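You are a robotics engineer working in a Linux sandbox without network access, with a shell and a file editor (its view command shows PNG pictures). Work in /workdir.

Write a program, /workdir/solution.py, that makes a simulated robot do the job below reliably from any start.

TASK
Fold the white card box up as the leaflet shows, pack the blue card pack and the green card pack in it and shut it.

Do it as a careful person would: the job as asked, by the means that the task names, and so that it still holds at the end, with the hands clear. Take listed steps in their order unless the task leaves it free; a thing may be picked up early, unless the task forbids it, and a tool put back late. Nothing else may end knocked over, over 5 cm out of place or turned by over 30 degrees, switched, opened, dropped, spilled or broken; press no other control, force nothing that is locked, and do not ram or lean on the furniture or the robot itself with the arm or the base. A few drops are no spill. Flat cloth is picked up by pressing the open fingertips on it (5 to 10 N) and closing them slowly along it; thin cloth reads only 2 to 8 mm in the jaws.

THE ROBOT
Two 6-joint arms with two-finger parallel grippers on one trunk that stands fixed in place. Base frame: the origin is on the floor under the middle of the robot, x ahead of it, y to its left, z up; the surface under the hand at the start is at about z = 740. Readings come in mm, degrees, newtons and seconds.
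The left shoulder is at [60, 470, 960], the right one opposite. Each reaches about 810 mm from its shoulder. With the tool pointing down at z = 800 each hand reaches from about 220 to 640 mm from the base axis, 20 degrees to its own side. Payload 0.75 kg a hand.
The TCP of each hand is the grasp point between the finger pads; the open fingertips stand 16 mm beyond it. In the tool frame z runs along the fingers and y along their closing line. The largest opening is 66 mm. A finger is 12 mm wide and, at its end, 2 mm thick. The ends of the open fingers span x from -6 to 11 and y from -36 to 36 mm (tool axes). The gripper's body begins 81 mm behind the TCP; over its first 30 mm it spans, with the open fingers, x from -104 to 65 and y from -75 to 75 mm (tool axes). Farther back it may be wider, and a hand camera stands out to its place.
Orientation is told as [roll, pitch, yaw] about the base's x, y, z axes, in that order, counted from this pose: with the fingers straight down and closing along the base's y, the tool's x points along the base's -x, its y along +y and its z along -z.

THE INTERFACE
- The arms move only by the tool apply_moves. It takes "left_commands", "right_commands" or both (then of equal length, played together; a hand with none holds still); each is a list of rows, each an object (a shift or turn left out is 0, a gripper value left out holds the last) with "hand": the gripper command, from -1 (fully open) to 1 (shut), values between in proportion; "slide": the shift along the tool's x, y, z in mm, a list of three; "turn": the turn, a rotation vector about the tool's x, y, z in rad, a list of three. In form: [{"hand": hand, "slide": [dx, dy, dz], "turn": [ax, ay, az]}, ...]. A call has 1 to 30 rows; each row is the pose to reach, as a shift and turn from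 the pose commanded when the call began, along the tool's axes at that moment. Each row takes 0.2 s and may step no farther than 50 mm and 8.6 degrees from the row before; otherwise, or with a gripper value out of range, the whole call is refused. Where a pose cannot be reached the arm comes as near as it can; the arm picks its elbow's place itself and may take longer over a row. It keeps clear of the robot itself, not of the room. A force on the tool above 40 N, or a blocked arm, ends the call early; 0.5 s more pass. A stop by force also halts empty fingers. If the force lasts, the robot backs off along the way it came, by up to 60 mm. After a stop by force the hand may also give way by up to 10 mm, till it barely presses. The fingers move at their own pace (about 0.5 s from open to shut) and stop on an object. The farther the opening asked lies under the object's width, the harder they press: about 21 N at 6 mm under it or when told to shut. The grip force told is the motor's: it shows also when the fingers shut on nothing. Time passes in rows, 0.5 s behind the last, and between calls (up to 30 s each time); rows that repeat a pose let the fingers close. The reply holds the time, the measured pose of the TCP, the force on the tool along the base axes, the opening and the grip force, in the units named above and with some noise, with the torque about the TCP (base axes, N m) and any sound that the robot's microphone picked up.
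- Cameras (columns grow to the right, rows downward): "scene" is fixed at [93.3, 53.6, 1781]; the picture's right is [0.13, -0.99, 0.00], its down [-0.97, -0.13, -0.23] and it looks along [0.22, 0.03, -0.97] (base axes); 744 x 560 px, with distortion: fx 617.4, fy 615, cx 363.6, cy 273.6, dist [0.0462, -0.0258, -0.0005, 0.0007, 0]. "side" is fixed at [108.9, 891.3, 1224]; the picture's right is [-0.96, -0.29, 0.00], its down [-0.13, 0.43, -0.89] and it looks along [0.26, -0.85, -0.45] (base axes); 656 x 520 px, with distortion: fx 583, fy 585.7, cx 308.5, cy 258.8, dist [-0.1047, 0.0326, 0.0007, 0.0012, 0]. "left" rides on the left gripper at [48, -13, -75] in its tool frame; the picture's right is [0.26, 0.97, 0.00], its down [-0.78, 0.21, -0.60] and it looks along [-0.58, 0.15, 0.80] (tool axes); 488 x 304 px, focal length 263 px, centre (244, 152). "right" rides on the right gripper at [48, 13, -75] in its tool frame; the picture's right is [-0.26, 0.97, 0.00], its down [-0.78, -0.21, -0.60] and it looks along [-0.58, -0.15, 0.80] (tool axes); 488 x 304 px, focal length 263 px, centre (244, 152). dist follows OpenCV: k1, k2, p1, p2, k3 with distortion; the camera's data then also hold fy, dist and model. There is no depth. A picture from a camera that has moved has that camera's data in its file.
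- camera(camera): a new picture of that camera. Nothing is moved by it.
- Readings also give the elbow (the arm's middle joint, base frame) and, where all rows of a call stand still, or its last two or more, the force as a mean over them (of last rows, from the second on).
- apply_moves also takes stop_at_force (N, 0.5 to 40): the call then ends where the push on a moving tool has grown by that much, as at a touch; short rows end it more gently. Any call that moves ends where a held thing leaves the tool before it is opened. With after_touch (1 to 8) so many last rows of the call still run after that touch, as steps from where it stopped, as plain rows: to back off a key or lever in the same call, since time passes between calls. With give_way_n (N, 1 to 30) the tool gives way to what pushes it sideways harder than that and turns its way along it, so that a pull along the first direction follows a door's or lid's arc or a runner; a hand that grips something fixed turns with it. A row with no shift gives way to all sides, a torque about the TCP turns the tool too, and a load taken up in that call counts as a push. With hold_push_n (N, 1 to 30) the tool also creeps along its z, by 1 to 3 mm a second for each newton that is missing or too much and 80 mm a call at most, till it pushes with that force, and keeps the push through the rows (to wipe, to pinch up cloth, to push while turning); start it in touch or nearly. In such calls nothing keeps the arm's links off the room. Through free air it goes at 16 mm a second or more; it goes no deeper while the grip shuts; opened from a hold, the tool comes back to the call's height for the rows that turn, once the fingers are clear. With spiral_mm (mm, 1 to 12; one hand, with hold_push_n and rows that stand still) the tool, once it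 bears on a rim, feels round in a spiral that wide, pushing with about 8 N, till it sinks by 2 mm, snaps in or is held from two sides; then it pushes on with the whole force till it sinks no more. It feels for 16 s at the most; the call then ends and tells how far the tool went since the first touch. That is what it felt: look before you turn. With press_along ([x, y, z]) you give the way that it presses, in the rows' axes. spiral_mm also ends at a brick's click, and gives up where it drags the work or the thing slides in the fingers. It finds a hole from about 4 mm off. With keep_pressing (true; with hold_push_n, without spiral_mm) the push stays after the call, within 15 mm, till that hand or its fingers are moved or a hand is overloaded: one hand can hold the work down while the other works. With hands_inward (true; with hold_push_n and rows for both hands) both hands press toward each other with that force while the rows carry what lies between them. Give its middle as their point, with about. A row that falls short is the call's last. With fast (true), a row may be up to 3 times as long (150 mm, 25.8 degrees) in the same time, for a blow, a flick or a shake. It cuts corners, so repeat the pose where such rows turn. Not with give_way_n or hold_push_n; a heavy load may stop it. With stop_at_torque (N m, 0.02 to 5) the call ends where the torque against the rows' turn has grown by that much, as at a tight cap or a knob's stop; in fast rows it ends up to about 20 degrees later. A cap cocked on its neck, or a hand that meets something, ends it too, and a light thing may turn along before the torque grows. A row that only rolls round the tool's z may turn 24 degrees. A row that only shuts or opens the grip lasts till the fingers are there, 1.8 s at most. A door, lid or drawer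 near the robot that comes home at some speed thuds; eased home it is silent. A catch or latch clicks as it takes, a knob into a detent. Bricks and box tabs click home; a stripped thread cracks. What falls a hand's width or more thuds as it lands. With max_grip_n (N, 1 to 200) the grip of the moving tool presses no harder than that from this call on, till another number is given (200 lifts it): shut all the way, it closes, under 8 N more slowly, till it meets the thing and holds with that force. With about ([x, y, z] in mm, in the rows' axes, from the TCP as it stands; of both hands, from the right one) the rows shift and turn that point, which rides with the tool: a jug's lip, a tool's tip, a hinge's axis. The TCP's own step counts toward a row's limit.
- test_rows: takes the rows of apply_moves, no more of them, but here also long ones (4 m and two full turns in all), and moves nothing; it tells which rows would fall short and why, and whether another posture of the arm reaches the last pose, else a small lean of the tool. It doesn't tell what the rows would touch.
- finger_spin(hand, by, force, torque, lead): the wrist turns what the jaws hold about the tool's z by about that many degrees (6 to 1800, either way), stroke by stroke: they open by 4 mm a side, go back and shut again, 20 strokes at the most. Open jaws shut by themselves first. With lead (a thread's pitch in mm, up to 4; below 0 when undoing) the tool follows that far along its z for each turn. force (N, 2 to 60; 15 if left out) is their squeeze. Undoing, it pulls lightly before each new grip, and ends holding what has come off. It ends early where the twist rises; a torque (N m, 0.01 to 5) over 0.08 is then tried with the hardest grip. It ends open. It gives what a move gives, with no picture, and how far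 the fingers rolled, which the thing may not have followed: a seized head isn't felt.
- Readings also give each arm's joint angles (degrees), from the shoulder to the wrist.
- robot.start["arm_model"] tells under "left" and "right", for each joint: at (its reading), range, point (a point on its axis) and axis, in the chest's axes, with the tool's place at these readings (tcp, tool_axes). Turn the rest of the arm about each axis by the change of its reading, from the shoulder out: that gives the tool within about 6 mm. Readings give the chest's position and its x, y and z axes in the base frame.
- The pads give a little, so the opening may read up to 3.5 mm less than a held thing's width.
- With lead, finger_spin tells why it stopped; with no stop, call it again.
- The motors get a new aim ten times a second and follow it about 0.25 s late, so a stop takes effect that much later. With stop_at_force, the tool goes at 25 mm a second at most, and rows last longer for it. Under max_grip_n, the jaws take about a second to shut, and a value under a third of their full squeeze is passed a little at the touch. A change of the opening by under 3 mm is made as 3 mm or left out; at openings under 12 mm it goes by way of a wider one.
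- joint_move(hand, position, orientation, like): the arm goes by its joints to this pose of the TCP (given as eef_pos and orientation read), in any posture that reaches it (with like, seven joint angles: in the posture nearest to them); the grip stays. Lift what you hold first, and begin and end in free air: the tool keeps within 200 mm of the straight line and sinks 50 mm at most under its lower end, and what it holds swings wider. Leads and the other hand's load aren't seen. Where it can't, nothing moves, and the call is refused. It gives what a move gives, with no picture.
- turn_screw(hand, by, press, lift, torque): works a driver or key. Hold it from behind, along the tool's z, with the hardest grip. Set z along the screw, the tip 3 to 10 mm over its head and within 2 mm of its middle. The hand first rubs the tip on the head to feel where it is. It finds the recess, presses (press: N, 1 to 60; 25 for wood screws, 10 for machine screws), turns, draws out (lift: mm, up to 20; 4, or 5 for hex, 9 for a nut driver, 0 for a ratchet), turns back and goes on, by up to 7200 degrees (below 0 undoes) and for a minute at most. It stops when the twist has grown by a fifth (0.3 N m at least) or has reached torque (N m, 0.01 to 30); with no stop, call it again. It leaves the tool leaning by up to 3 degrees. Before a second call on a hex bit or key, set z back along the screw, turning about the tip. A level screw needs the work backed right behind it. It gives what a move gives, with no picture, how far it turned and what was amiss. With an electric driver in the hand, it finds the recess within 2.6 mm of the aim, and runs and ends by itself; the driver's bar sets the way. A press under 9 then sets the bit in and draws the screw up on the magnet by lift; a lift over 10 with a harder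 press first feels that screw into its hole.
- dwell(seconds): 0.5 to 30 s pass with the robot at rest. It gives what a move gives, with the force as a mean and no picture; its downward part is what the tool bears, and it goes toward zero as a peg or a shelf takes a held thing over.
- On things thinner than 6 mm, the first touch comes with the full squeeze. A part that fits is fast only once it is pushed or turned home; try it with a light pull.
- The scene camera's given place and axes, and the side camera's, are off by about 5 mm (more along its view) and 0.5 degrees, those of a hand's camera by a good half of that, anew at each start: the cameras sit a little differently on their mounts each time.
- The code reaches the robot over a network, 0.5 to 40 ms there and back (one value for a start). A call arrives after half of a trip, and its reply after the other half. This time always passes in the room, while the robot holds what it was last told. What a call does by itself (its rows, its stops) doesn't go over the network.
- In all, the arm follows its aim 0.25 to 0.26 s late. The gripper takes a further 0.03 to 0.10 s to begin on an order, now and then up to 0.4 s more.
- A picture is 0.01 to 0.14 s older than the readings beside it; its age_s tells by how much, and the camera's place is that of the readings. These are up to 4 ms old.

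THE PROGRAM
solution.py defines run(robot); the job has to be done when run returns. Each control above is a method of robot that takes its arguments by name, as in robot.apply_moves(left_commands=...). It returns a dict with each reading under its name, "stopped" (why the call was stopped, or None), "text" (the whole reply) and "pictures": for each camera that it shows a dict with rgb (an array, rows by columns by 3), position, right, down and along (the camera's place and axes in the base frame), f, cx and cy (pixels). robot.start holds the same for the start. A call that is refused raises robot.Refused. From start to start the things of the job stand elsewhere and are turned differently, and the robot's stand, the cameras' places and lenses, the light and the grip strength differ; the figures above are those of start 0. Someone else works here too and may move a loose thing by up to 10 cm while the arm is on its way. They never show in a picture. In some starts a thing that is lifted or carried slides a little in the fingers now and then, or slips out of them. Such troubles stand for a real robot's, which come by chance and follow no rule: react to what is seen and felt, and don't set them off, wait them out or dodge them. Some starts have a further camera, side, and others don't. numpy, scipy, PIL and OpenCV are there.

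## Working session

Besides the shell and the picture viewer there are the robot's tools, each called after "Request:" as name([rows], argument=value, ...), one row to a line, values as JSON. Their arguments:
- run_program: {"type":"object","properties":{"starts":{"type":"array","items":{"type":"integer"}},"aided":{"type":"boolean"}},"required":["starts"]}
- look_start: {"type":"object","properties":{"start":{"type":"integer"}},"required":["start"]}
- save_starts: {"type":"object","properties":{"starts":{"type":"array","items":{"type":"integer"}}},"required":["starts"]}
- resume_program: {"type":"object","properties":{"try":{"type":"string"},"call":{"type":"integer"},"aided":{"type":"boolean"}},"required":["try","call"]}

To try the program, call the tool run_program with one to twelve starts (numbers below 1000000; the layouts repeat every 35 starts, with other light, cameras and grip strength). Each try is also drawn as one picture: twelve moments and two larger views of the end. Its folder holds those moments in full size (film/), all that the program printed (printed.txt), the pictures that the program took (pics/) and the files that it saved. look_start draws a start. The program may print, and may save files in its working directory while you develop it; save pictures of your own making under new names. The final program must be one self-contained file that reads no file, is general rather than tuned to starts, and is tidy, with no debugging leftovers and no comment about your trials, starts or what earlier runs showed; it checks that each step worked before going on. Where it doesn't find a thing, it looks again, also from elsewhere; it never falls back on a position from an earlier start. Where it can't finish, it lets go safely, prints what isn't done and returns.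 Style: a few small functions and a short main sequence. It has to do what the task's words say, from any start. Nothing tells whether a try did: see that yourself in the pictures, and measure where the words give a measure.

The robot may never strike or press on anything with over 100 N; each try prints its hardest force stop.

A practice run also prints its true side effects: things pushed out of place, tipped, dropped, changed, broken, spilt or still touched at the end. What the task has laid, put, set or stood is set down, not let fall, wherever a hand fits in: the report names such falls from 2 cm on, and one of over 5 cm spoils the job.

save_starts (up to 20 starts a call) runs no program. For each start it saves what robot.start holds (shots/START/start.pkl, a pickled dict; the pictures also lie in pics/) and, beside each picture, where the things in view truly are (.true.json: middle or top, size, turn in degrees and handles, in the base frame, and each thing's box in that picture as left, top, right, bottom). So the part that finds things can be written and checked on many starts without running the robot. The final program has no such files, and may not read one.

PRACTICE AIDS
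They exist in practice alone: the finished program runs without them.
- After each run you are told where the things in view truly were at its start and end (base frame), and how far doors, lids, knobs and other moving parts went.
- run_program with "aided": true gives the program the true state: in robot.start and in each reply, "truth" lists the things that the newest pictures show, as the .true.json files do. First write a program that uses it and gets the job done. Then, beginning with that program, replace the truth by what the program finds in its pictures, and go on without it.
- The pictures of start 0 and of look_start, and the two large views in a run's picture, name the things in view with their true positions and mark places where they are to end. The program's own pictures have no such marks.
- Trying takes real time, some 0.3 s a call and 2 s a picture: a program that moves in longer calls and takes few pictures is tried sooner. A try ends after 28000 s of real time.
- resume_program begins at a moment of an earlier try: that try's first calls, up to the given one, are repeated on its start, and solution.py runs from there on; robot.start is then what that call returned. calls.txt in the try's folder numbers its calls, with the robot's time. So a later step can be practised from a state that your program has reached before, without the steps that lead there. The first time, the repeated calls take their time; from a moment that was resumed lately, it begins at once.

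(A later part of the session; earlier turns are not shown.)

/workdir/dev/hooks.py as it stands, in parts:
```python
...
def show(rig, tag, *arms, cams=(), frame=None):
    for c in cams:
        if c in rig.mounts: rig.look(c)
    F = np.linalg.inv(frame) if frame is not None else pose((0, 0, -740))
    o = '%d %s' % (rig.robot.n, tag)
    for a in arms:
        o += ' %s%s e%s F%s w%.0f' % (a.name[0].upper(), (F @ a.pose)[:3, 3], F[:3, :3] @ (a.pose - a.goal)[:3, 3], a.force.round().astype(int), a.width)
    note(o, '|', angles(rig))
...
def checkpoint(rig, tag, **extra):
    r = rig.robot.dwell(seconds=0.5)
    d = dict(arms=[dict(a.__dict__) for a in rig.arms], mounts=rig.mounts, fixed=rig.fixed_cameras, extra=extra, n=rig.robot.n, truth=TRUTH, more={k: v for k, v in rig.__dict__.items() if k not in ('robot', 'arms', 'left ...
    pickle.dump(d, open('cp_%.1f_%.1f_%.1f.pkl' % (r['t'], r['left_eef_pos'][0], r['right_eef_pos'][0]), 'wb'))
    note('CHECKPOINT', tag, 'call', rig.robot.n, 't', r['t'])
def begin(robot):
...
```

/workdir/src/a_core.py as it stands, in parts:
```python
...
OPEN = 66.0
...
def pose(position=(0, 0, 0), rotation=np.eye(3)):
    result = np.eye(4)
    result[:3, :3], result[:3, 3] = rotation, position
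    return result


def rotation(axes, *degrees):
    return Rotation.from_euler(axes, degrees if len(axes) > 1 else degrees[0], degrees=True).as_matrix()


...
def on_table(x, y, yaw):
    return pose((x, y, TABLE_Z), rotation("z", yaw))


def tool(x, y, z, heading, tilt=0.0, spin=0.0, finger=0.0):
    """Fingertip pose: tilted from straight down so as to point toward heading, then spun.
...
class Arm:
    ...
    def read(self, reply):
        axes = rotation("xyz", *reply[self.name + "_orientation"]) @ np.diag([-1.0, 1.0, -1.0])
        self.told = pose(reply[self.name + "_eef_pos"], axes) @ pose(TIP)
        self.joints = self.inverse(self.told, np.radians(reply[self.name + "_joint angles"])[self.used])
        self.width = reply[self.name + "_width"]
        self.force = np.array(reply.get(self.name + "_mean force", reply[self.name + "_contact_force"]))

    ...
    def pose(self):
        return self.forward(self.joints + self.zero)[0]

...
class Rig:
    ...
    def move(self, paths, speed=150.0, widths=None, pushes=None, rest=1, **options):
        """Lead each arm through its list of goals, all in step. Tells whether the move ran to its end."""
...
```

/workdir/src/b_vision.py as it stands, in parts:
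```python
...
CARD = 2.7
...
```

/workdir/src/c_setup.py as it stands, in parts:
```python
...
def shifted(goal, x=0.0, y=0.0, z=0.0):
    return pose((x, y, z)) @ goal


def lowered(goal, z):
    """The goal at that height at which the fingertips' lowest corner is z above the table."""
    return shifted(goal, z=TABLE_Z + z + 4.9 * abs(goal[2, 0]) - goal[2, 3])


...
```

```bash
cd /workdir && cat src/c_setup.py dev/hooks.py dev/build.sh dev/x1.py dev/env.py dev/mont.py
```

```text
# ---------------------------------------------------------------- getting ready

def shifted(goal, x=0.0, y=0.0, z=0.0):
    return pose((x, y, z)) @ goal


def lowered(goal, z):
    """The goal at that height at which the fingertips' lowest corner is z above the table."""
    return shifted(goal, z=TABLE_Z + z + 4.9 * abs(goal[2, 0]) - goal[2, 3])


def park(rig, *arms):
    goals = {rig.left: tool(330, 520, 960, -20), rig.right: tool(330, -470, 960, 20)}
    rig.move({arm: goals[arm] for arm in arms or rig.arms}, 200)


def calibrate(rig, place):
    """Look at the flat blank from many postures and fit the arms and cameras to what is seen."""
    postures = [(0, 150, 110, 60, 20, 20), (20, 100, 90, 80, 5, -60), (0, 130, 130, 85, -15, 0),
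                (10, 110, 80, 70, 25, 80), (-10, 190, 70, 90, 35, 0), (0, 60, 120, 60, 10, 130)]
    views = [rig.look(name) for name in rig.fixed_cameras]
    for arm, side in ((rig.left, -1), (rig.right, 1)):
        for x, y, z, heading, tilt, spin in postures:
            goal = tool(340 + x, place[1] / 2 - side * y, TABLE_Z + z, side * heading, tilt, side * spin)
            rig.move({arm: goal}, 200, widths={arm: OPEN}, rest=3)
            views.append(rig.look(arm.name))
        park(rig, arm)
    place, agreement = fit_rig(rig, views, place)
    note("calibrated", place, agreement, np.degrees(rig.left.zero), np.degrees(rig.right.zero))
    return place


# ================================================================ development hooks
import pickle, glob, os, json
np.set_printoptions(suppress=True, precision=1, linewidth=220)
SH = {'white card box': 'box', 'wall top': 'rim', 'front wall': 'F', 'inner wall': 'in', 'right front ear': 'eFF', 'left front ear': 'eNF', 'right back ear': 'eFB', 'left back ear': 'eNB',
      'lid': 'lid', 'right side': 'SF', 'left side': 'SN', 'back wall': 'B', 'right lid wing': 'wF', 'left lid wing': 'wN', 'lid flap': 'flap'}
ORDER = 'SF SN eFF eNF eFB eNB F rim in B lid wF wN flap'.split()
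TRUTH = {}
def note(*a):
    with open('log.txt', 'a') as f: print(*a, file=f)
def boxpts(x0, x1, y0, y1, z0, z1, d=8):
    g = np.stack(np.meshgrid(*[np.linspace(a, b, int((b - a) / d) + 2) for a, b in ((x0, x1), (y0, y1), (z0, z1))]), -1).reshape(-1, 3)
    return g[((g == [x0, y0, z0]) | (g == [x1, y1, z1])).any(1)]
BODY = np.concatenate([boxpts(-33, 35, -75, 75, -108, -76), boxpts(-108, -58, -22, 22, -143, -95), boxpts(-58, 22, -16, 16, -135, -108), boxpts(-30, 30, -38, 38, -200, -130)]) - TIP
def hand_points(arm, width):
    s = 13 if arm.name == 'right' else -13
    P = [BODY, boxpts(42, 66, s - 11, s + 13, -95, -69) - TIP]
    for z in np.arange(0, 93, 4.0):
        x0, x1 = np.interp(z, [0, 66, 75, 92], [-4.8, -28, -20, -20]), np.interp(z, [0, 26, 55, 64, 75, 92], [4.9, 10.3, 19, 28, 20, 20])
        y0, y1 = 0.09 * min(z, 70), np.interp(z, [0, 26, 50, 70], [1.5, 12.2, 21, 25])
        for sg in (1, -1): P.append([(x, sg * (width / 2 + y), -z) for x in np.linspace(x0, x1, 5) for y in (y0, (y0 + y1) / 2, y1)])
    return np.concatenate(P)
def clearance(rig, poses=None, widths=None):
    from scipy.spatial import cKDTree
    P = [apply(poses[i] if poses else a.pose, hand_points(a, widths[i] if widths else a.width)) for i, a in enumerate(rig.arms)]
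    out = {'hands': cKDTree(P[0]).query(P[1])[0].min()}
    for p, n in zip(P, 'LR'):
        out[n + 'plate'] = np.hypot(np.maximum(p[:, 0] - 176, 0), np.maximum(np.abs(p[:, 2] - 808) - 26, 0)).min()
        out[n + 'leaf'] = np.maximum((500 - p[:, 0]) * 0.81 + (p[:, 2] - 740) * 0.59, -115 - p[:, 1]).min()
        out[n + 'table'] = p[:len(BODY) + 60, 2].min() - 740
    return out
class Spy:
    def __init__(s, robot): s.r = robot; s.start = robot.start; s.Refused = robot.Refused; s.t = robot.start.get('t', 0); s.n = 0; s.seen = {}; s.take(robot.start)
    def take(s, r):
        if 't' in r: s.t = r['t']; s.seen = {}; s.last = {k: v for k, v in r.items() if k not in ('pictures', 'truth')}
        for t in r.get('truth', []):
            k = SH.get(t['name'].replace('white card box ', ''), t['name']); TRUTH[k] = s.seen[k] = t
    def __getattr__(s, name):
        def call(**kw):
            r = getattr(s.r, name)(**kw); s.n += 1; s.take(r)
            if name != 'camera':
                extra = [l for l in r['text'].split('\n') if not l.startswith(('t:', 'left_', 'right_', 'chest')) and 'joints allow' not in l]
                if extra: note('   !! call', s.n, str(extra)[:330])
            return r
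        return call
def angles(rig):
    s = rig.robot.seen; o = ''
    if 'box' in s: o = 'box%s %.0f t%.0f ' % (np.array(s['box']['centre']).astype(int), s['box']['yaw'], s['box'].get('tilt', 0))
    return o + ' '.join('%s=%.0f' % (k, s[k]['now']) for k in ORDER if k in s and abs(s[k]['now']) > 0.9)
def show(rig, tag, *arms, cams=(), frame=None):
    for c in cams:
        if c in rig.mounts: rig.look(c)
    F = np.linalg.inv(frame) if frame is not None else pose((0, 0, -740))
    o = '%d %s' % (rig.robot.n, tag)
    for a in arms:
        o += ' %s%s e%s F%s w%.0f' % (a.name[0].upper(), (F @ a.pose)[:3, 3], F[:3, :3] @ (a.pose - a.goal)[:3, 3], a.force.round().astype(int), a.width)
    note(o, '|', angles(rig))
_send = Rig.send
def send(rig, *a):
    ok = _send(rig, *a)
    c = {k: int(v) for k, v in clearance(rig).items() if v < 8}
    if c: note('   near', rig.robot.n, c)
    with open('trace.pkl', 'ab') as f:
        pickle.dump(dict(n=rig.robot.n, t=rig.robot.t, truth=dict(rig.robot.seen), moved=[x.name for x in a[0]], **{x.name: {k: getattr(x, k) for k in 'joints zero goal_joints drag trim push force width goal pose command'.split()} for x in rig.arms}), f)
    return ok
Rig.send = send
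_look = Rig.look
def look(rig, name):
    v = _look(rig, name); v.n = rig.robot.n
    with open('views.pkl', 'ab') as f:
        pickle.dump(dict(n=v.n, name=name, frame=v.frame, carrier=v.carrier, truth=dict(rig.robot.seen), arms=[(a.joints + a.zero, a.width) for a in rig.arms]), f)
    return v
Rig.look = look
def checkpoint(rig, tag, **extra):
    r = rig.robot.dwell(seconds=0.5)
    d = dict(arms=[dict(a.__dict__) for a in rig.arms], mounts=rig.mounts, fixed=rig.fixed_cameras, extra=extra, n=rig.robot.n, truth=TRUTH, more={k: v for k, v in rig.__dict__.items() if k not in ('robot', 'arms', 'left', 'right')})
    pickle.dump(d, open('cp_%.1f_%.1f_%.1f.pkl' % (r['t'], r['left_eef_pos'][0], r['right_eef_pos'][0]), 'wb'))
    note('CHECKPOINT', tag, 'call', rig.robot.n, 't', r['t'])
def begin(robot):
    spy = Spy(robot); r = robot.start
    if r['t'] == 0: return Rig(spy), None
    key = lambda f: np.abs(np.array(os.path.basename(f)[3:-4].split('_'), float) - (r['t'], r['left_eef_pos'][0], r['right_eef_pos'][0])).sum()
    f = min(sorted(glob.glob('/workdir/runs/*/cp_*.pkl'), reverse=True), key=key); d = pickle.load(open(f, 'rb')); note('resumed', f, key(f))
    rig = Rig.__new__(Rig); rig.__dict__.update(d['more']); rig.robot = spy; spy.n = d['n']
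    for k, v in d['truth'].items(): TRUTH.setdefault(k, v)
    rig.left, rig.right = rig.arms = Arm.__new__(Arm), Arm.__new__(Arm)
    for a, s in zip(rig.arms, d['arms']): a.__dict__.update(s); a.read(r)
    return rig, d['extra']
#!/bin/bash
# dev/build.sh experiment.py
cd /workdir; cat src/[a-y]_*.py dev/hooks.py $1 > solution.py; python3 -m py_compile solution.py
def run(robot):
    rig, st = begin(robot); L, R = rig.arms
    if not st:
        park(rig)
        views = [rig.look('scene')]
        place = calibrate(rig, fit_blank(views, find_blank(views)))
        checkpoint(rig, 'cal', place=place)
    else: place = st['place']
    B = on_table(*place); show(rig, 'start')
    hold = lowered(B @ tool(-20, 30, 0, -80, 30), CARD)
    def edge(r, a, dz=0):
        a = np.radians(a)
        return B @ pose((86.4 + r * np.cos(a), -25, r * np.sin(a) + 2.6 + dz), rotation('y', 12)) @ tool(0, 0, 0, 90, 28, 0, -33)
    rig.move({L: shifted(hold, z=40), R: edge(68, 0, 40)})
    rig.move({L: shifted(hold, z=6), R: edge(68, 0, 6)}, 60); show(rig, 'above', L, R, frame=B)
    rig.move({L: hold, R: edge(68, 0)}, 30, pushes={L: np.array([0, 0, -20.]), R: np.array([0, 0, -3.])}, rest=2); show(rig, 'down', L, R, frame=B, cams=['right'])
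    rig.move({R: edge(58, 0)}, 20, pushes={L: np.array([5, 0, -20.]), R: np.array([-10, 0, -1.])}, rest=2); show(rig, 'in', L, R, frame=B, cams=['right'])
    for a in (3, 6, 9, 12, 15, 18, 21, 24, 27, 30, 35, 40, 45, 50, 55, 60):
        rig.move({R: edge(58, a)}, 20, pushes={R: -10 * np.array([np.cos(np.radians(a)), 0, np.sin(np.radians(a))])}, rest=2); show(rig, 'a%d' % a, R, frame=B, cams=['right'] if a % 15 == 0 else [])
        if (R.pose - R.goal)[0, 3] < -20: break
    rig.move({R: shifted(R.goal, z=50)}, 60, pushes={R: np.zeros(3)}); show(rig, 'off', R, frame=B, cams=['side'])
    for i in range(2):
        rig.robot.dwell(seconds=5); show(rig, 'wait')
import sys,pickle,time,glob,os; sys.path.insert(0,'/workdir/dev')
from vis0 import truth, loadpic
from kin import load
for _f in sorted(glob.glob('/workdir/src/[a-y]_*.py'))+['/workdir/dev/hooks.py']: exec(compile(open(_f).read(),_f,'exec'))
note=print
class FakeR: pass
def mkrig(s=10):
    r=FakeR(); r.start=pickle.load(open(f'/workdir/shots/{s%35}/start.pkl','rb')); return Rig(r)
def lastrun(k=1): return sorted(glob.glob('/workdir/runs/*'))[-k]
import sys, cv2, numpy as np
def mont(files, out, cols=3, scale=1.0, crop=None):
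    ims=[]
    for f in files:
        im=cv2.imread(f)
        if im is None: continue
        if crop: im=im[crop[1]:crop[3],crop[0]:crop[2]]
        im=cv2.resize(im,None,fx=scale,fy=scale,interpolation=cv2.INTER_AREA if scale<1 else cv2.INTER_CUBIC)
        cv2.putText(im,'/'.join(f.split('/')[-3:]).replace('/pics',''),(3,14),0,0.45,(0,255,255),1)
        ims.append(im)
    h=max(i.shape[0] for i in ims); w=max(i.shape[1] for i in ims)
    rows=(len(ims)+cols-1)//cols
    M=np.zeros((rows*h,cols*w,3),np.uint8)
    for k,i in enumerate(ims):
        M[(k//cols)*h:(k//cols)*h+i.shape[0],(k%cols)*w:(k%cols)*w+i.shape[1]]=i
    cv2.imwrite(out,M)
if __name__=='__main__':
    mont(sys.argv[4:],sys.argv[1],int(sys.argv[2]),float(sys.argv[3]))
```

```bash
cd /workdir && cat runs/008_start10/log.txt; ls runs/008_start10 runs/008_start10/film; cat shots/10/pics/000_scene.true.json | head -c 7000; ls tmp pics
```

```text
calibrated [329.   66.9  -7.1] 0.8947368421052632 [ 0.1  0.2 -0.1 -0.8 -0.7  2.4] [-0.5  0.3 -0.7  1.7 -0.3 -3. ]
CHECKPOINT cal call 31 t 74.9
31 start | box[325  65 741] -7 t0 
33 above L[-16.4  32.9  12. ] e[3.6 2.9 0.9] F[-2  2  2] w66 R[121.5 -23.5  16.9] e[-0.7  1.5  1.4] F[-4 -3  1] w66 | box[325  65 741] -7 t0 
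35 down L[-16.6  33.9   5.3] e[3.4 3.9 0.1] F[-2  7 24] w66 R[121.4 -24.    9.3] e[-0.8  1.  -0.2] F[-3 -4  5] w66 | box[325  65 741] -7 t0 
37 in L[-16.5  33.6   5.3] e[3.5 3.6 0.1] F[-9  8 28] w66 R[112.1 -25.2   8.9] e[-0.1 -0.2 -0.6] F[15  3 -1] w66 | box[325  65 741] -7 t0 
38 a3 R[111.2 -26.8   9. ] e[-0.8 -1.8 -3.5] F[16  3 -2] w66 | box[325  65 741] -8 t0 
39 a6 R[110.6 -27.9   9.8] e[-1.2 -2.9 -5.7] F[16  3 -3] w66 | box[324  64 741] -8 t0 
40 a9 R[110.4 -28.8  11.9] e[-1.  -3.8 -6.6] F[16  3 -3] w66 | box[324  64 741] -8 t0 SF=3
41 a12 R[109.3 -30.8  12. ] e[-1.6 -5.8 -9.6] F[14  1 -3] w66 | box[323  63 741] -9 t0 SF=3
43 a15 R[109.2 -31.   13.8] e[ -1.   -6.  -10.7] F[14  1 -3] w66 | box[323  63 741] -9 t0 SF=4
44 a18 R[109.1 -31.3  15.7] e[ -0.2  -6.3 -11.7] F[15  3 -3] w66 | box[323  63 741] -9 t0 SF=7
45 a21 R[108.4 -32.3  18.4] e[  0.2  -7.3 -11.9] F[16  3 -3] w66 | box[323  63 741] -9 t0 SF=9
46 a24 R[107.5 -33.   20.1] e[  0.4  -8.  -13. ] F[15  3 -3] w66 | box[322  62 741] -9 t0 SF=11
47 a27 R[107.  -33.4  21.3] e[  1.2  -8.4 -14.5] F[14  3 -3] w66 | box[322  62 741] -9 t0 SF=12
49 a30 R[106.2 -34.2  23. ] e[  1.9  -9.2 -15.5] F[15  3 -3] w66 | box[322  62 741] -10 t0 SF=14
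50 a35 R[104.9 -35.4  26.7] e[  3.2 -10.4 -16. ] F[14  3 -3] w66 | box[321  61 741] -10 t0 SF=18
51 a40 R[103.3 -35.4  30.8] e[  4.7 -10.4 -15.9] F[13  3 -2] w66 | box[321  61 741] -10 t0 SF=22
53 a45 R[ 99.9 -35.5  37.8] e[  4.7 -10.5 -12.7] F[13  3 -1] w66 | box[321  61 741] -10 t0 SF=30
54 a50 R[ 98.9 -35.5  39.8] e[  7.5 -10.5 -14.1] F[12  3 -1] w66 | box[321  61 741] -10 t0 SF=32
55 a55 R[ 94.5 -35.3  45.7] e[  7.1 -10.3 -11.3] F[13  4  1] w66 | box[321  61 741] -10 t0 SF=39
57 a60 R[ 92.1 -35.2  48.6] e[  9.  -10.2 -11.1] F[11  3  1] w66 | box[321  61 741] -10 t0 SF=43
59 off R[ 81.2 -24.1 107.9] e[-2.   0.9 -1.8] F[ 0  0 -2] w66 | box[321  61 741] -10 t0 SF=17
60 wait | box[321  61 741] -10 t0 SF=17
61 wait | box[322  61 741] -10 t0 SF=17
runs/008_start10:
calls.txt
cp_74.9_333.2_331.9.pkl
film
film.png
log.txt
pics
printed.txt
solution.py
trace.pkl
views.pkl

runs/008_start10/film:
00_0s.png
01_4s.png
02_11s.png
03_26s.png
04_38s.png
05_45s.png
06_59s.png
07_75s.png
08_86s.png
09_98s.png
10_103s.png
11_116s.png
{"time_s": 0.0, "things": [{"name": "white card box", "centre": [325.0, 65.0, 741.0], "size": [173.0, 148.0, 3.0], "yaw": -7.0, "tilt": 0, "foot_top_z": [740.0, 743.0], "box": [323, 271, 443, 400]}, {"name": "blue card pack", "centre": [506.0, -212.0, 748.0], "size": [85.0, 55.0, 17.0], "yaw": 19.0, "tilt": 0, "foot_top_z": [740.0, 757.0], "box": [558, 273, 597, 324]}, {"name": "white card box inside", "top": [325.0, 67.0, 743.0], "size": [146.0, 111.0], "yaw": -7.0}, {"name": "green card pack", "centre": [441.0, 472.0, 748.0], "size": [85.0, 55.0, 17.0], "yaw": 21.0, "tilt": 0, "foot_top_z": [740.0, 757.0], "box": [184, 169, 222, 216]}, {"name": "white card box right lid wing", "centre": [454.0, 256.0, 741.0], "handles": [[475.0, 267.0, 741.0]], "moves":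 "turns", "axis": [-0.12, -0.99, 0.0], "pivot": [432.0, 255.0, 741.0], "now": 0.0, "shut_open": [90.0, 0.0], "box": [282, 207, 343, 256]}, {"name": "white card box lid flap", "centre": [362.0, 358.0, 741.0], "handles": [[364.0, 375.0, 741.0]], "moves": "turns", "axis": [0.99, -0.12, 0.0], "pivot": [359.0, 334.0, 741.0], "now": 0.0, "shut_open": [90.0, 0.0], "box": [208, 217, 276, 295]}, {"name": "white card box lid", "centre": [350.0, 265.0, 741.0], "moves": "turns", "axis": [0.99, -0.12, 0.0], "pivot": [342.0, 197.0, 741.0], "now": -0.0, "shut_open": [90.0, 0.0], "box": [227, 222, 344, 337]}, {"name": "white card box right back ear", "centre": [452.0, 151.0, 741.0], "handles": [[451.0, 173.0, 741.0]], "moves": "turns", "axis": [0.99, -0.12, 0.0], "pivot": [449.0, 121.0, 741.0], "now": 0.0, "shut_open": [90.0, 0.0], "box": [347, 235, 391, 270]}, {"name": "white card box front wall", "centre": [312.0, -37.0, 741.0], "moves": "turns", "axis": [-0.99, 0.12, 0.0], "pivot": [316.0, -8.0, 741.0], "now": -0.0, "shut_open": [90.0, 0.0], "box": [401, 321, 475, 419]}, {"name": "white card box wall top", "centre": [308.0, -69.0, 741.0], "moves": "turns", "axis": [-0.99, 0.12, 0.0], "pivot": [309.0, -66.0, 741.0], "now": -0.0, "shut_open": [90.0, 0.0], "box": [433, 336, 480, 418]}, {"name": "white card box inner wall", "centre": [305.0, -101.0, 741.0], "handles": [[302.0, -121.0, 741.0]], "moves": "turns", "axis": [-0.99, 0.12, 0.0], "pivot": [308.0, -72.0, 741.0], "now": -0.0, "shut_open": [90.0, 0.0], "box": [437, 337, 508, 434]}, {"name": "white card box left front ear", "centre": [198.0, -20.0, 741.0], "handles": [[207.0, -43.0, 741.0]], "moves": "turns", "axis": [-0.99, 0.12, 0.0], "pivot": [201.0, 10.0, 741.0], "now": -0.0, "shut_open": [90.0, 0.0], "box": [387, 400, 431, 437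]}, {"name": "white card box back wall", "centre": [338.0, 168.0, 741.0], "moves": "turns", "axis": [0.99, -0.12, 0.0], "pivot": [334.0, 139.0, 741.0], "now": -0.0, "shut_open": [90.0, 0.0], "box": [293, 256, 373, 355]}, {"name": "white card box left lid wing", "centre": [248.0, 281.0, 741.0], "handles": [[229.0, 298.0, 741.0]], "moves": "turns", "axis": [0.12, 0.99, 0.0], "pivot": [269.0, 275.0, 741.0], "now": 0.0, "shut_open": [90.0, 0.0], "box": [223, 300, 291, 345]}, {"name": "white card box left side", "centre": [211.0, 80.0, 741.0], "moves": "turns", "axis": [0.12, 0.99, 0.0], "pivot": [239.0, 76.0, 741.0], "now": -0.0, "shut_open": [90.0, 0.0], "box": [307, 356, 400, 422]}, {"name": "white card box right front ear", "centre": [427.0, -48.0, 741.0], "handles": [[420.0, -70.0, 741.0]], "moves": "turns", "axis": [-0.99, 0.12, 0.0], "pivot": [432.0, -19.0, 741.0], "now": -0.0, "shut_open": [90.0, 0.0], "box": [449, 299, 463, 313]}]}pics:

tmp:
avg.npy
idall.pkl
m.png
m2.png
```

View /workdir/start0/pics/000_scene.png

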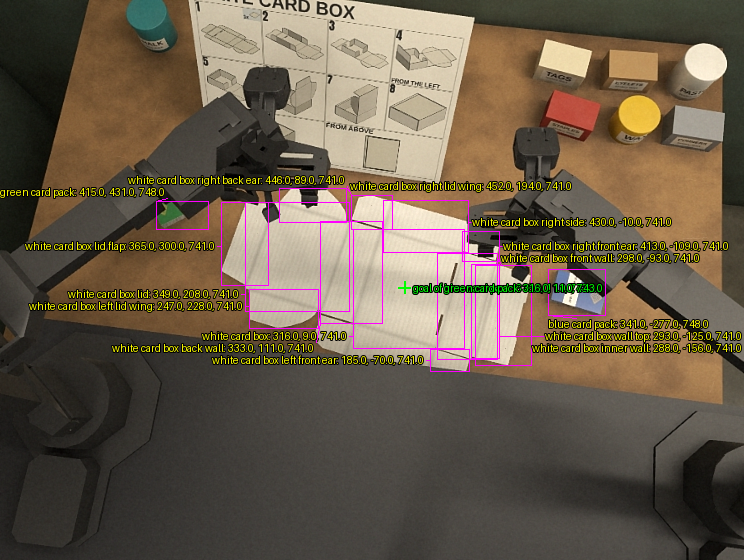

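View /workdir/shots/10/pics/000_side.png

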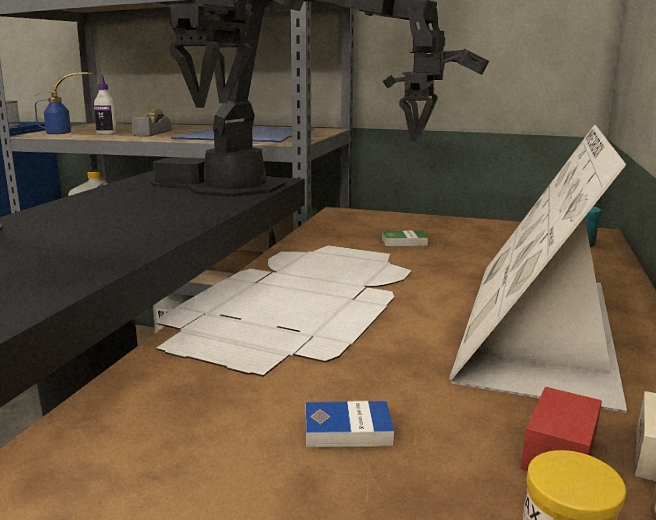

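```bash
cd /workdir && cat > dev/x2.py <<'EOF'
def run(robot):
    rig, st = begin(robot); L, R = rig.arms
    place = st['place']
    B = on_table(*place); show(rig, 'start', cams=['scene'])
    V = lambda *v: B[:3, :3] @ np.array(v, float)
    hold = lowered(B @ tool(-45, 0, 0, -80, 30), CARD)
    def edge(r, a, dz=0, lean=12, finger=-33):
        a = np.radians(a)
        return B @ pose((86.4 + r * np.cos(a), -25, r * np.sin(a) + 2.6 + dz), rotation('y', lean)) @ tool(0, 0, 0, 90, 28, 0, finger)
    rig.move({L: shifted(hold, z=40), R: edge(66, 0, 40)})
    rig.move({L: shifted(hold, z=6), R: edge(66, 0, 6)}, 60)
    rig.move({L: hold, R: edge(66, 0)}, 30, pushes={L: V(0, 0, -20), R: V(0, 0, -3)}, rest=2); show(rig, 'down', L, R, frame=B)
    rig.move({R: edge(58, 0)}, 20, pushes={L: V(7, 0, -20), R: V(-9, 0, -1)}, rest=2); show(rig, 'in', L, R, frame=B)
    rig.move({R: [edge(58, a) for a in (10, 20)]}, 30, pushes={R: V(-8, 0, 5)}, rest=2); show(rig, 'a20', R, frame=B)
    rig.move({R: [edge(58, a) for a in (30, 40)]}, 30, pushes={L: V(4, 0, -20), R: V(-5, 0, 3)}, rest=2); show(rig, 'a40', R, frame=B)
    rig.move({R: [edge(58, a) for a in (50, 60)]}, 30, pushes={L: V(2, 0, -20), R: V(-3, 0, 0)}, rest=2); show(rig, 'a60', R, frame=B, cams=['side'])
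    rig.move({R: [edge(45, 70), edge(35, 85)]}, 30, rest=2); show(rig, 'a85', R, frame=B, cams=['right'])
    rig.move({R: edge(28, 80, finger=0)}, 60, pushes={L: V(0, 0, -20), R: V(0, 0, 0)}, rest=2); show(rig, 'centre', R, frame=B)
    rig.move({}, widths={R: 0}, rest=4); show(rig, 'grip', R, frame=B, cams=['side', 'right'])
    rig.move({L: shifted(hold, y=80, z=60)}, pushes={L: V(0, 0, 0)})
    checkpoint(rig, 'gripped', place=place)
    for top in (100, 115, 130):
        rig.move({R: [edge(28, a, lean=90 - a, finger=0) for a in np.linspace(top - 20, top, 3)]}, 30, rest=2); show(rig, 'top%d' % top, R, frame=B, cams=['side'])
        rig.move({R: edge(28, top - 25, lean=115 - top, finger=0)}, 30, widths={R: OPEN}, rest=4); show(rig, 'open', R, frame=B)
        if top < 130: rig.move({}, widths={R: 0}, rest=4)
    rig.move({R: shifted(R.goal, z=60)}); show(rig, 'off', R, frame=B, cams=['side'])
    rig.robot.dwell(seconds=20); show(rig, 'wait')
EOF
dev/build.sh dev/x2.py
```

```text
(no output)
```

Request:
resume_program(try="008_start10", call=31, aided=true)

```text
start 10: the program ran to its end; ended at 136 s after 31 calls; force stops 0; side effects: none; picture: runs/009_start10/film.png
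truly, at the start (base frame, mm): white card box middle [325.0, 65.0, 741.0], turned -7.0 degrees; blue card pack middle [506.0, -212.0, 748.0], turned 19.0 degrees; white card box inside top [325.0, 67.0, 743.0], turned -7.0 degrees; green card pack middle [441.0, 472.0, 748.0], turned 21.0 degrees; white card box right lid wing middle [454.0, 256.0, 741.0], turned to 0.0 degrees (shut 90.0, open 0.0); white card box lid flap middle [362.0, 358.0, 741.0], turned to 0.0 degrees (shut 90.0, open 0.0); white card box lid middle [350.0, 265.0, 741.0], turned to -0.0 degrees (shut 90.0, open 0.0); white card box right back ear middle [452.0, 151.0, 741.0], turned to 0.0 degrees (shut 90.0, open 0.0); white card box front wall middle [312.0, -37.0, 741.0], turned to -0.0 degrees (shut 90.0, open 0.0); white card box wall top middle [308.0, -69.0, 741.0], turned to -0.0 degrees (shut 90.0, open 0.0); white card box inner wall middle [305.0, -101.0, 741.0], turned to -0.0 degrees (shut 90.0, open 0.0); white card box left front ear middle [198.0, -20.0, 741.0], turned to -0.0 degrees (shut 90.0, open 0.0); white card box back wall middle [338.0, 168.0, 741.0], turned to -0.0 degrees (shut 90.0, open 0.0); white card box left lid wing middle [248.0, 281.0, 741.0], turned to 0.0 degrees (shut 90.0, open 0.0); white card box left side middle [211.0, 80.0, 741.0], turned to -0.0 degrees (shut 90.0, open 0.0); white card box right front ear middle [427.0, -48.0, 741.0], turned to -0.0 degrees (shut 90.0, open 0.0)
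truly, at the end (base frame, mm): white card box middle [321.0, 72.0, 742.0], turned -8.0 degrees; blue card pack middle [506.0, -212.0, 748.0], turned 19.0 degrees; white card box inside top [321.0, 74.0, 743.0], turned -8.0 degrees; green card pack middle [441.0, 472.0, 748.0], turned 21.0 degrees; white card box back wall middle [336.0, 174.0, 742.0], turned to 0.0 degrees (shut 90.0, open 0.0); white card box left back ear middle [222.0, 188.0, 742.0], turned to 0.0 degrees (shut 90.0, open 0.0); white card box right side middle [435.0, 55.0, 742.0], turned to 0.5 degrees (shut 90.0, open 0.0); white card box right front ear middle [421.0, -44.0, 742.0], turned to -0.0 degrees (shut 90.0, open 0.0); white card box left side middle [207.0, 89.0, 742.0], turned to 0.0 degrees (shut 90.0, open 0.0); white card box front wall middle [306.0, -30.0, 742.0], turned to 0.0 degrees (shut 90.0, open 0.0); white card box lid middle [351.0, 271.0, 742.0], turned to -0.0 degrees (shut 90.0, open 0.0); white card box left lid wing middle [248.0, 290.0, 742.0], turned to 0.0 degrees (shut 90.0, open 0.0); white card box wall top middle [301.0, -62.0, 742.0], turned to 0.0 degrees (shut 90.0, open 0.0); white card box right back ear middle [450.0, 154.0, 742.0], turned to 0.0 degrees (shut 90.0, open 0.0); white card box inner wall middle [296.0, -93.0, 742.0], turned to 0.0 degrees (shut 90.0, open 0.0); white card box left front ear middle [192.0, -10.0, 742.0], turned to 0.0 degrees (shut 90.0, open 0.0)
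truly, parts that move: white card box right lid wing turns from 90 (shut) to 0 (open) degrees: 0 at the start, 0 to 0 on the way, 0 at the end; white card box lid flap turns from 90 (shut) to 0 (open) degrees: 0 at the start, 0 to 0 on the way, 0 at the end; white card box lid turns from 90 (shut) to 0 (open) degrees: -0 at the start, -0 to -0 on the way, -0 at the end; white card box right back ear turns from 90 (shut) to 0 (open) degrees: 0 at the start, 0 to 0 on the way, 0 at the end; white card box front wall turns from 90 (shut) to 0 (open) degrees: -0 at the start, -0 to -0 on the way, 0 at the end; white card box wall top turns from 90 (shut) to 0 (open) degrees: -0 at the start, -0 to -0 on the way, 0 at the end; white card box inner wall turns from 90 (shut) to 0 (open) degrees: -0 at the start, -0 to -0 on the way, 0 at the end; white card box left front ear turns from 90 (shut) to 0 (open) degrees: -0 at the start, -0 to -0 on the way, 0 at the end
```

```bash
cd /workdir; cat $(ls -d runs/* | tail -1)/log.txt; ls $(ls -d runs/* | tail -1)/pics
```

```text
resumed /workdir/runs/008_start10/cp_74.9_333.2_331.9.pkl 0.4000000000000341
32 start | box[325  65 741] -7 t0 
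35 down L[-41.9   3.8   5.2] e[3.1 3.8 0.1] F[-2  9 26] w66 R[121.  -23.3   9.2] e[ 0.9  1.7 -0.3] F[1 0 3] w66 | box[325  65 741] -7 t0 
36 in L[-41.8   3.3   5.2] e[3.2 3.3 0.1] F[-10   6  27] w66 R[111.8 -25.9   8.9] e[-0.3 -0.9 -0.6] F[15  5 -2] w66 | box[325  65 741] -7 t0 
37 a20 R[68.7 -5.1 31.8] e[-39.9  19.9   2.5] F[ 5  5 -3] w66 | box[325  64 741] -7 t0 
38 a40 R[ 72.7 -11.1  47.8] e[-25.9  13.9   1.1] F[ 5  5 -2] w66 | box[326  64 741] -7 t0 
40 a60 R[ 66.9 -19.9  55.7] e[-16.3   5.1  -4. ] F[ 4  5 -2] w66 | box[326  64 741] -7 t0 
   near 41 {'hands': 4}
42 a85 R[ 41.9 -19.8  41.4] e[-15.3   5.2  -2.9] F[ 4  5 -2] w66 | box[326  64 741] -7 t0 
43 centre R[ 91.6 -24.   31.2] e[0.3 1.  1.1] F[-4 -4  1] w66 | box[326  64 741] -7 t0 
46 grip R[ 91.3 -23.3  31.1] e[0.  1.7 0.9] F[-3 -3  1] w0 | box[326  64 741] -7 t0 
CHECKPOINT gripped call 48 t 96.9
50 top100 R[ 79.8 -24.6  28.2] e[-1.7  0.4 -2. ] F[ 3  4 -2] w0 | box[322  72 742] -8 t0 
51 open R[ 95.7 -26.   30.1] e[ 2.1 -1.   0.5] F[-4 -4  1] w66 | box[322  72 742] -8 t0 
54 top115 R[ 74.6 -24.8  27.2] e[ 0.1  0.2 -0.8] F[ 2  4 -3] w0 | box[322  72 742] -8 t0 
55 open R[ 86.9 -24.9  31.8] e[0.5 0.1 1.2] F[-3 -4  1] w66 | box[322  72 742] -8 t0 
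58 top130 R[ 67.9 -23.6  27.7] e[-0.5  1.4  3.6] F[0 1 1] w0 | box[322  72 742] -8 t0 
59 open R[ 80.2 -25.5  31.2] e[ 1.  -0.5  1.5] F[-2 -3  1] w66 | box[321  72 742] -8 t0 
61 off R[ 80.3 -26.4  88.8] e[ 1.2 -1.4 -0.9] F[ 0  1 -3] w66 | box[321  72 742] -8 t0 
62 wait | box[321  72 742] -8 t0 
042_scene.json
042_scene.png
052_side.json
052_side.png
054_right.json
054_right.png
058_side.json
058_side.png
059_right.json
059_right.png
064_side.json
064_side.png
069_side.json
069_side.png
074_side.json
074_side.png
077_side.json
077_side.png
```

```bash
cd /workdir && ls runs/009_start10/film; cat runs/009_start10/calls.txt | sed -n 28,40p | cut -c1-250; ls runs/008_start10/pics | tr '\n' ' '; python3 dev/mont.py tmp/m.png 3 1 $(ls runs/008_start10/pics/*right.png | tail -6)
```

```text
00_0s.png
01_14s.png
02_21s.png
03_38s.png
04_53s.png
05_59s.png
06_75s.png
07_81s.png
08_92s.png
09_105s.png
10_112s.png
11_136s.png
28 53.0 s apply_moves
29 53.0 s camera
30 59.1 s apply_moves
31 74.9 s dwell
32 74.9 s camera
33 79.3 s apply_moves
34 80.6 s apply_moves
35 82.0 s apply_moves
36 83.3 s apply_moves
37 85.0 s apply_moves
38 86.8 s apply_moves
39 88.5 s apply_moves
40 88.5 s camera
000_left.json 000_left.png 000_right.json 000_right.png 000_scene.json 000_scene.png 000_side.json 000_side.png 002_scene.json 002_scene.png 003_scene.json 003_scene.png 004_side.json 004_side.png 006_left.json 006_left.png 009_left.json 009_left.png 011_left.json 011_left.png 014_left.json 014_left.png 016_left.json 016_left.png 019_left.json 019_left.png 023_right.json 023_right.png 026_right.json 026_right.png 028_right.json 028_right.png 031_right.json 031_right.png 033_right.json 033_right.png 036_right.json 036_right.png 045_right.json 045_right.png 047_right.json 047_right.png 054_right.json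 054_right.png 061_right.json 061_right.png 066_right.json 066_right.png 071_right.json 071_right.png 073_side.json 073_side.png 
```

View /workdir/tmp/m.png

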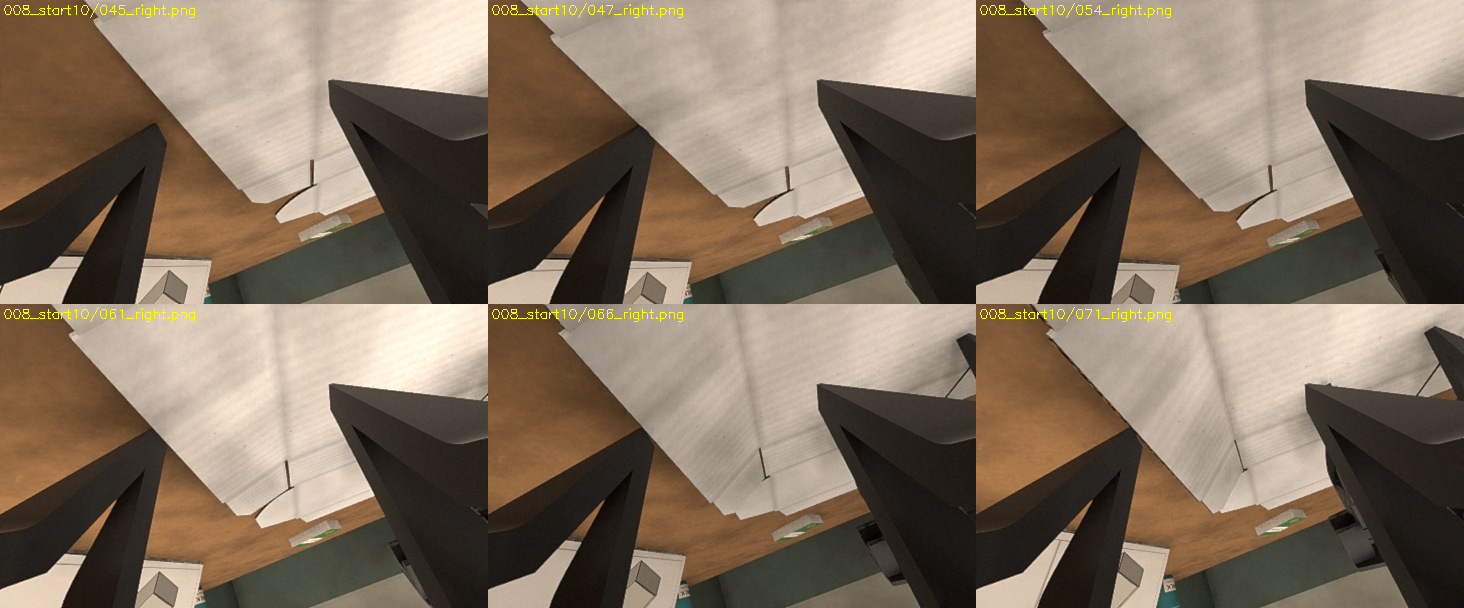

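```bash
cd /workdir && python3 - <<'EOF'
s=open('dev/x2.py').read()
s=s.replace("pushes={L: V(7, 0, -20), R: V(-9, 0, -1)}","pushes={L: V(11, 0, -20), R: V(-14, 0, -2)}")
s=s.replace("""    rig.move({R: [edge(58, a) for a in (10, 20)]}, 30, pushes={R: V(-8, 0, 5)}, rest=2); show(rig, 'a20', R, frame=B)
""","""    for a in (7, 14, 21):
        rig.move({R: edge(58, a)}, 15, pushes={R: V(-14, 0, 0)}, rest=2); show(rig, 'a%d' % a, R, frame=B)
""")
s=s.replace("(30, 40)]}, 30, pushes={L: V(4, 0, -20), R: V(-5, 0, 3)}","(30, 40)]}, 15, pushes={L: V(8, 0, -20), R: V(-12, 0, -3)}")
s=s.replace("(50, 60)]}, 30, pushes={L: V(2, 0, -20), R: V(-3, 0, 0)}","(50, 60)]}, 15, pushes={L: V(5, 0, -20), R: V(-8, 0, -8)}")
s=s.replace("edge(35, 85)]}, 30, rest=2)","edge(35, 85)]}, 30, pushes={L: V(0, 0, -20), R: V(-2, 0, 0)}, rest=2)")
open('dev/x2.py','w').write(s)
EOF
dev/build.sh dev/x2.py
```

```text
(no output)
```

Request:
resume_program(try="008_start10", call=31, aided=true)

```text
start 10: the program ran to its end; ended at 141 s after 33 calls; force stops 0; side effects: none; picture: runs/010_start10/film.png
truly, at the start (base frame, mm): white card box middle [325.0, 65.0, 741.0], turned -7.0 degrees; blue card pack middle [506.0, -212.0, 748.0], turned 19.0 degrees; white card box inside top [325.0, 67.0, 743.0], turned -7.0 degrees; green card pack middle [441.0, 472.0, 748.0], turned 21.0 degrees; white card box right lid wing middle [454.0, 256.0, 741.0], turned to 0.0 degrees (shut 90.0, open 0.0); white card box lid flap middle [362.0, 358.0, 741.0], turned to 0.0 degrees (shut 90.0, open 0.0); white card box lid middle [350.0, 265.0, 741.0], turned to -0.0 degrees (shut 90.0, open 0.0); white card box right back ear middle [452.0, 151.0, 741.0], turned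 to 0.0 degrees (shut 90.0, open 0.0); white card box front wall middle [312.0, -37.0, 741.0], turned to -0.0 degrees (shut 90.0, open 0.0); white card box wall top middle [308.0, -69.0, 741.0], turned to -0.0 degrees (shut 90.0, open 0.0); white card box inner wall middle [305.0, -101.0, 741.0], turned to -0.0 degrees (shut 90.0, open 0.0); white card box left front ear middle [198.0, -20.0, 741.0], turned to -0.0 degrees (shut 90.0, open 0.0); white card box back wall middle [338.0, 168.0, 741.0], turned to -0.0 degrees (shut 90.0, open 0.0); white card box left lid wing middle [248.0, 281.0, 741.0], turned to 0.0 degrees (shut 90.0, open 0.0); white card box left side middle [211.0, 80.0, 741.0], turned to -0.0 degrees (shut 90.0, open 0.0); white card box right front ear middle [427.0, -48.0, 741.0], turned to -0.0 degrees (shut 90.0, open 0.0)
truly, at the end (base frame, mm): white card box middle [319.0, 71.0, 742.0], turned -9.0 degrees; blue card pack middle [506.0, -212.0, 748.0], turned 19.0 degrees; white card box inside top [319.0, 73.0, 743.0], turned -9.0 degrees; green card pack middle [441.0, 472.0, 748.0], turned 21.0 degrees; white card box back wall middle [335.0, 173.0, 742.0], turned to 0.0 degrees (shut 90.0, open 0.0); white card box right side middle [430.0, 53.0, 753.0], turned to 24.2 degrees (shut 90.0, open 0.0); white card box left back ear middle [221.0, 189.0, 742.0], turned to 0.0 degrees (shut 90.0, open 0.0); white card box right front ear middle [414.0, -46.0, 753.0], turned to 0.0 degrees (shut 90.0, open 0.0); white card box left side middle [205.0, 90.0, 742.0], turned to 0.0 degrees (shut 90.0, open 0.0); white card box front wall middle [302.0, -31.0, 742.0], turned to 0.0 degrees (shut 90.0, open 0.0); white card box lid middle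 [351.0, 270.0, 742.0], turned to -0.0 degrees (shut 90.0, open 0.0); white card box left lid wing middle [249.0, 290.0, 742.0], turned to 0.0 degrees (shut 90.0, open 0.0); white card box right back ear middle [446.0, 151.0, 753.0], turned to 0.0 degrees (shut 90.0, open 0.0); white card box wall top middle [297.0, -63.0, 742.0], turned to -0.0 degrees (shut 90.0, open 0.0); white card box inner wall middle [291.0, -94.0, 741.0], turned to 0.0 degrees (shut 90.0, open 0.0); white card box left front ear middle [188.0, -9.0, 742.0], turned to 0.0 degrees (shut 90.0, open 0.0)
truly, parts that move: white card box right lid wing turns from 90 (shut) to 0 (open) degrees: 0 at the start, 0 to 0 on the way, 0 at the end; white card box lid flap turns from 90 (shut) to 0 (open) degrees: 0 at the start, 0 to 0 on the way, 0 at the end; white card box lid turns from 90 (shut) to 0 (open) degrees: -0 at the start, -0 to -0 on the way, -0 at the end; white card box right back ear turns from 90 (shut) to 0 (open) degrees: 0 at the start, 0 to 0 on the way, 0 at the end; white card box front wall turns from 90 (shut) to 0 (open) degrees: -0 at the start, -0 to -0 on the way, 0 at the end; white card box wall top turns from 90 (shut) to 0 (open) degrees: -0 at the start, -0 to -0 on the way, -0 at the end; white card box inner wall turns from 90 (shut) to 0 (open) degrees: -0 at the start, -0 to -0 on the way, 0 at the end; white card box left front ear turns from 90 (shut) to 0 (open) degrees: -0 at the start, -0 to -0 on the way, 0 at the end
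```

```bash
cd /workdir; cat $(ls -d runs/* | tail -1)/log.txt; python3 dev/mont.py tmp/m.png 3 0.8 $(ls $(ls -d runs/* | tail -1)/pics/*side.png | tail -6)
```

```text
resumed /workdir/runs/008_start10/cp_74.9_333.2_331.9.pkl 0.4000000000000341
32 start | box[325  65 741] -7 t0 
35 down L[-41.5   4.1   5.2] e[3.5 4.1 0.1] F[-2  7 26] w66 R[121.4 -23.9   9.3] e[ 1.2  1.1 -0.2] F[-2 -2  3] w66 | box[325  65 741] -7 t0 
36 in L[-39.7   3.4   5.5] e[5.3 3.4 0.3] F[-13   4  25] w66 R[111.1 -26.8   8.8] e[-1.1 -1.8 -0.6] F[19  4  0] w66 | box[325  64 741] -8 t0 
37 a7 R[110.5 -28.   13.7] e[-1.2 -3.  -2.8] F[18  0 -3] w66 | box[324  64 741] -8 t0 SF=5
38 a14 R[109.7 -27.9  20.1] e[-0.7 -2.9 -3.4] F[18  1 -2] w66 | box[324  64 741] -8 t0 SF=11
39 a21 R[107.9 -27.9  28. ] e[-0.3 -2.9 -2.2] F[17  0 -1] w66 | box[324  64 741] -8 t0 SF=19
40 a40 R[ 97.1 -27.6  47.4] e[-1.4 -2.6  0.6] F[14 -1  3] w66 | box[324  64 741] -8 t0 SF=41
42 a60 R[ 82.5 -27.2  59.5] e[-0.6 -2.2 -0.2] F[11  2  6] w66 | box[324  64 741] -8 t0 SF=60
44 a85 R[ 78.8 -26.5  61. ] e[21.7 -1.5 16.6] F[9 3 6] w66 | box[324  64 741] -8 t0 SF=64
45 centre R[104.4 -26.9  36.2] e[13.1 -1.9  6. ] F[ 0 -4  3] w66 | box[324  64 741] -8 t0 SF=28
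48 grip R[ 93.2 -20.4  35.4] e[1.9 4.6 5.2] F[1 0 1] w0 | box[323  63 741] -9 t0 SF=31
CHECKPOINT gripped call 50 t 101.5
52 top100 R[ 80.7 -25.1  28.8] e[-0.9 -0.1 -1.3] F[ 3  4 -2] w0 | box[319  71 742] -9 t0 SF=31
53 open R[ 93.7 -23.8  31.2] e[0.  1.2 1.6] F[-4 -4  2] w66 | box[320  70 742] -9 t0 SF=20
56 top115 R[ 73.1 -24.1  28.8] e[-1.5  0.9  0.8] F[ 2  4 -3] w0 | box[320  70 742] -9 t0 SF=24
57 open R[ 86.6 -24.7  32.1] e[0.2 0.3 1.5] F[-3 -3  1] w66 | box[320  70 742] -9 t0 SF=24
60 top130 R[ 67.9 -23.6  26.7] e[-0.5  1.4  2.6] F[1 0 1] w0 | box[320  70 742] -9 t0 SF=24
61 open R[ 82.2 -25.   33.1] e[3.1 0.  3.4] F[-3 -4  1] w66 | box[319  71 742] -9 t0 SF=24
63 off R[ 80.2 -26.1  89.6] e[ 1.  -1.1 -0. ] F[ 0  1 -2] w66 | box[319  71 742] -9 t0 SF=24
64 wait | box[319  71 742] -9 t0 SF=24
```

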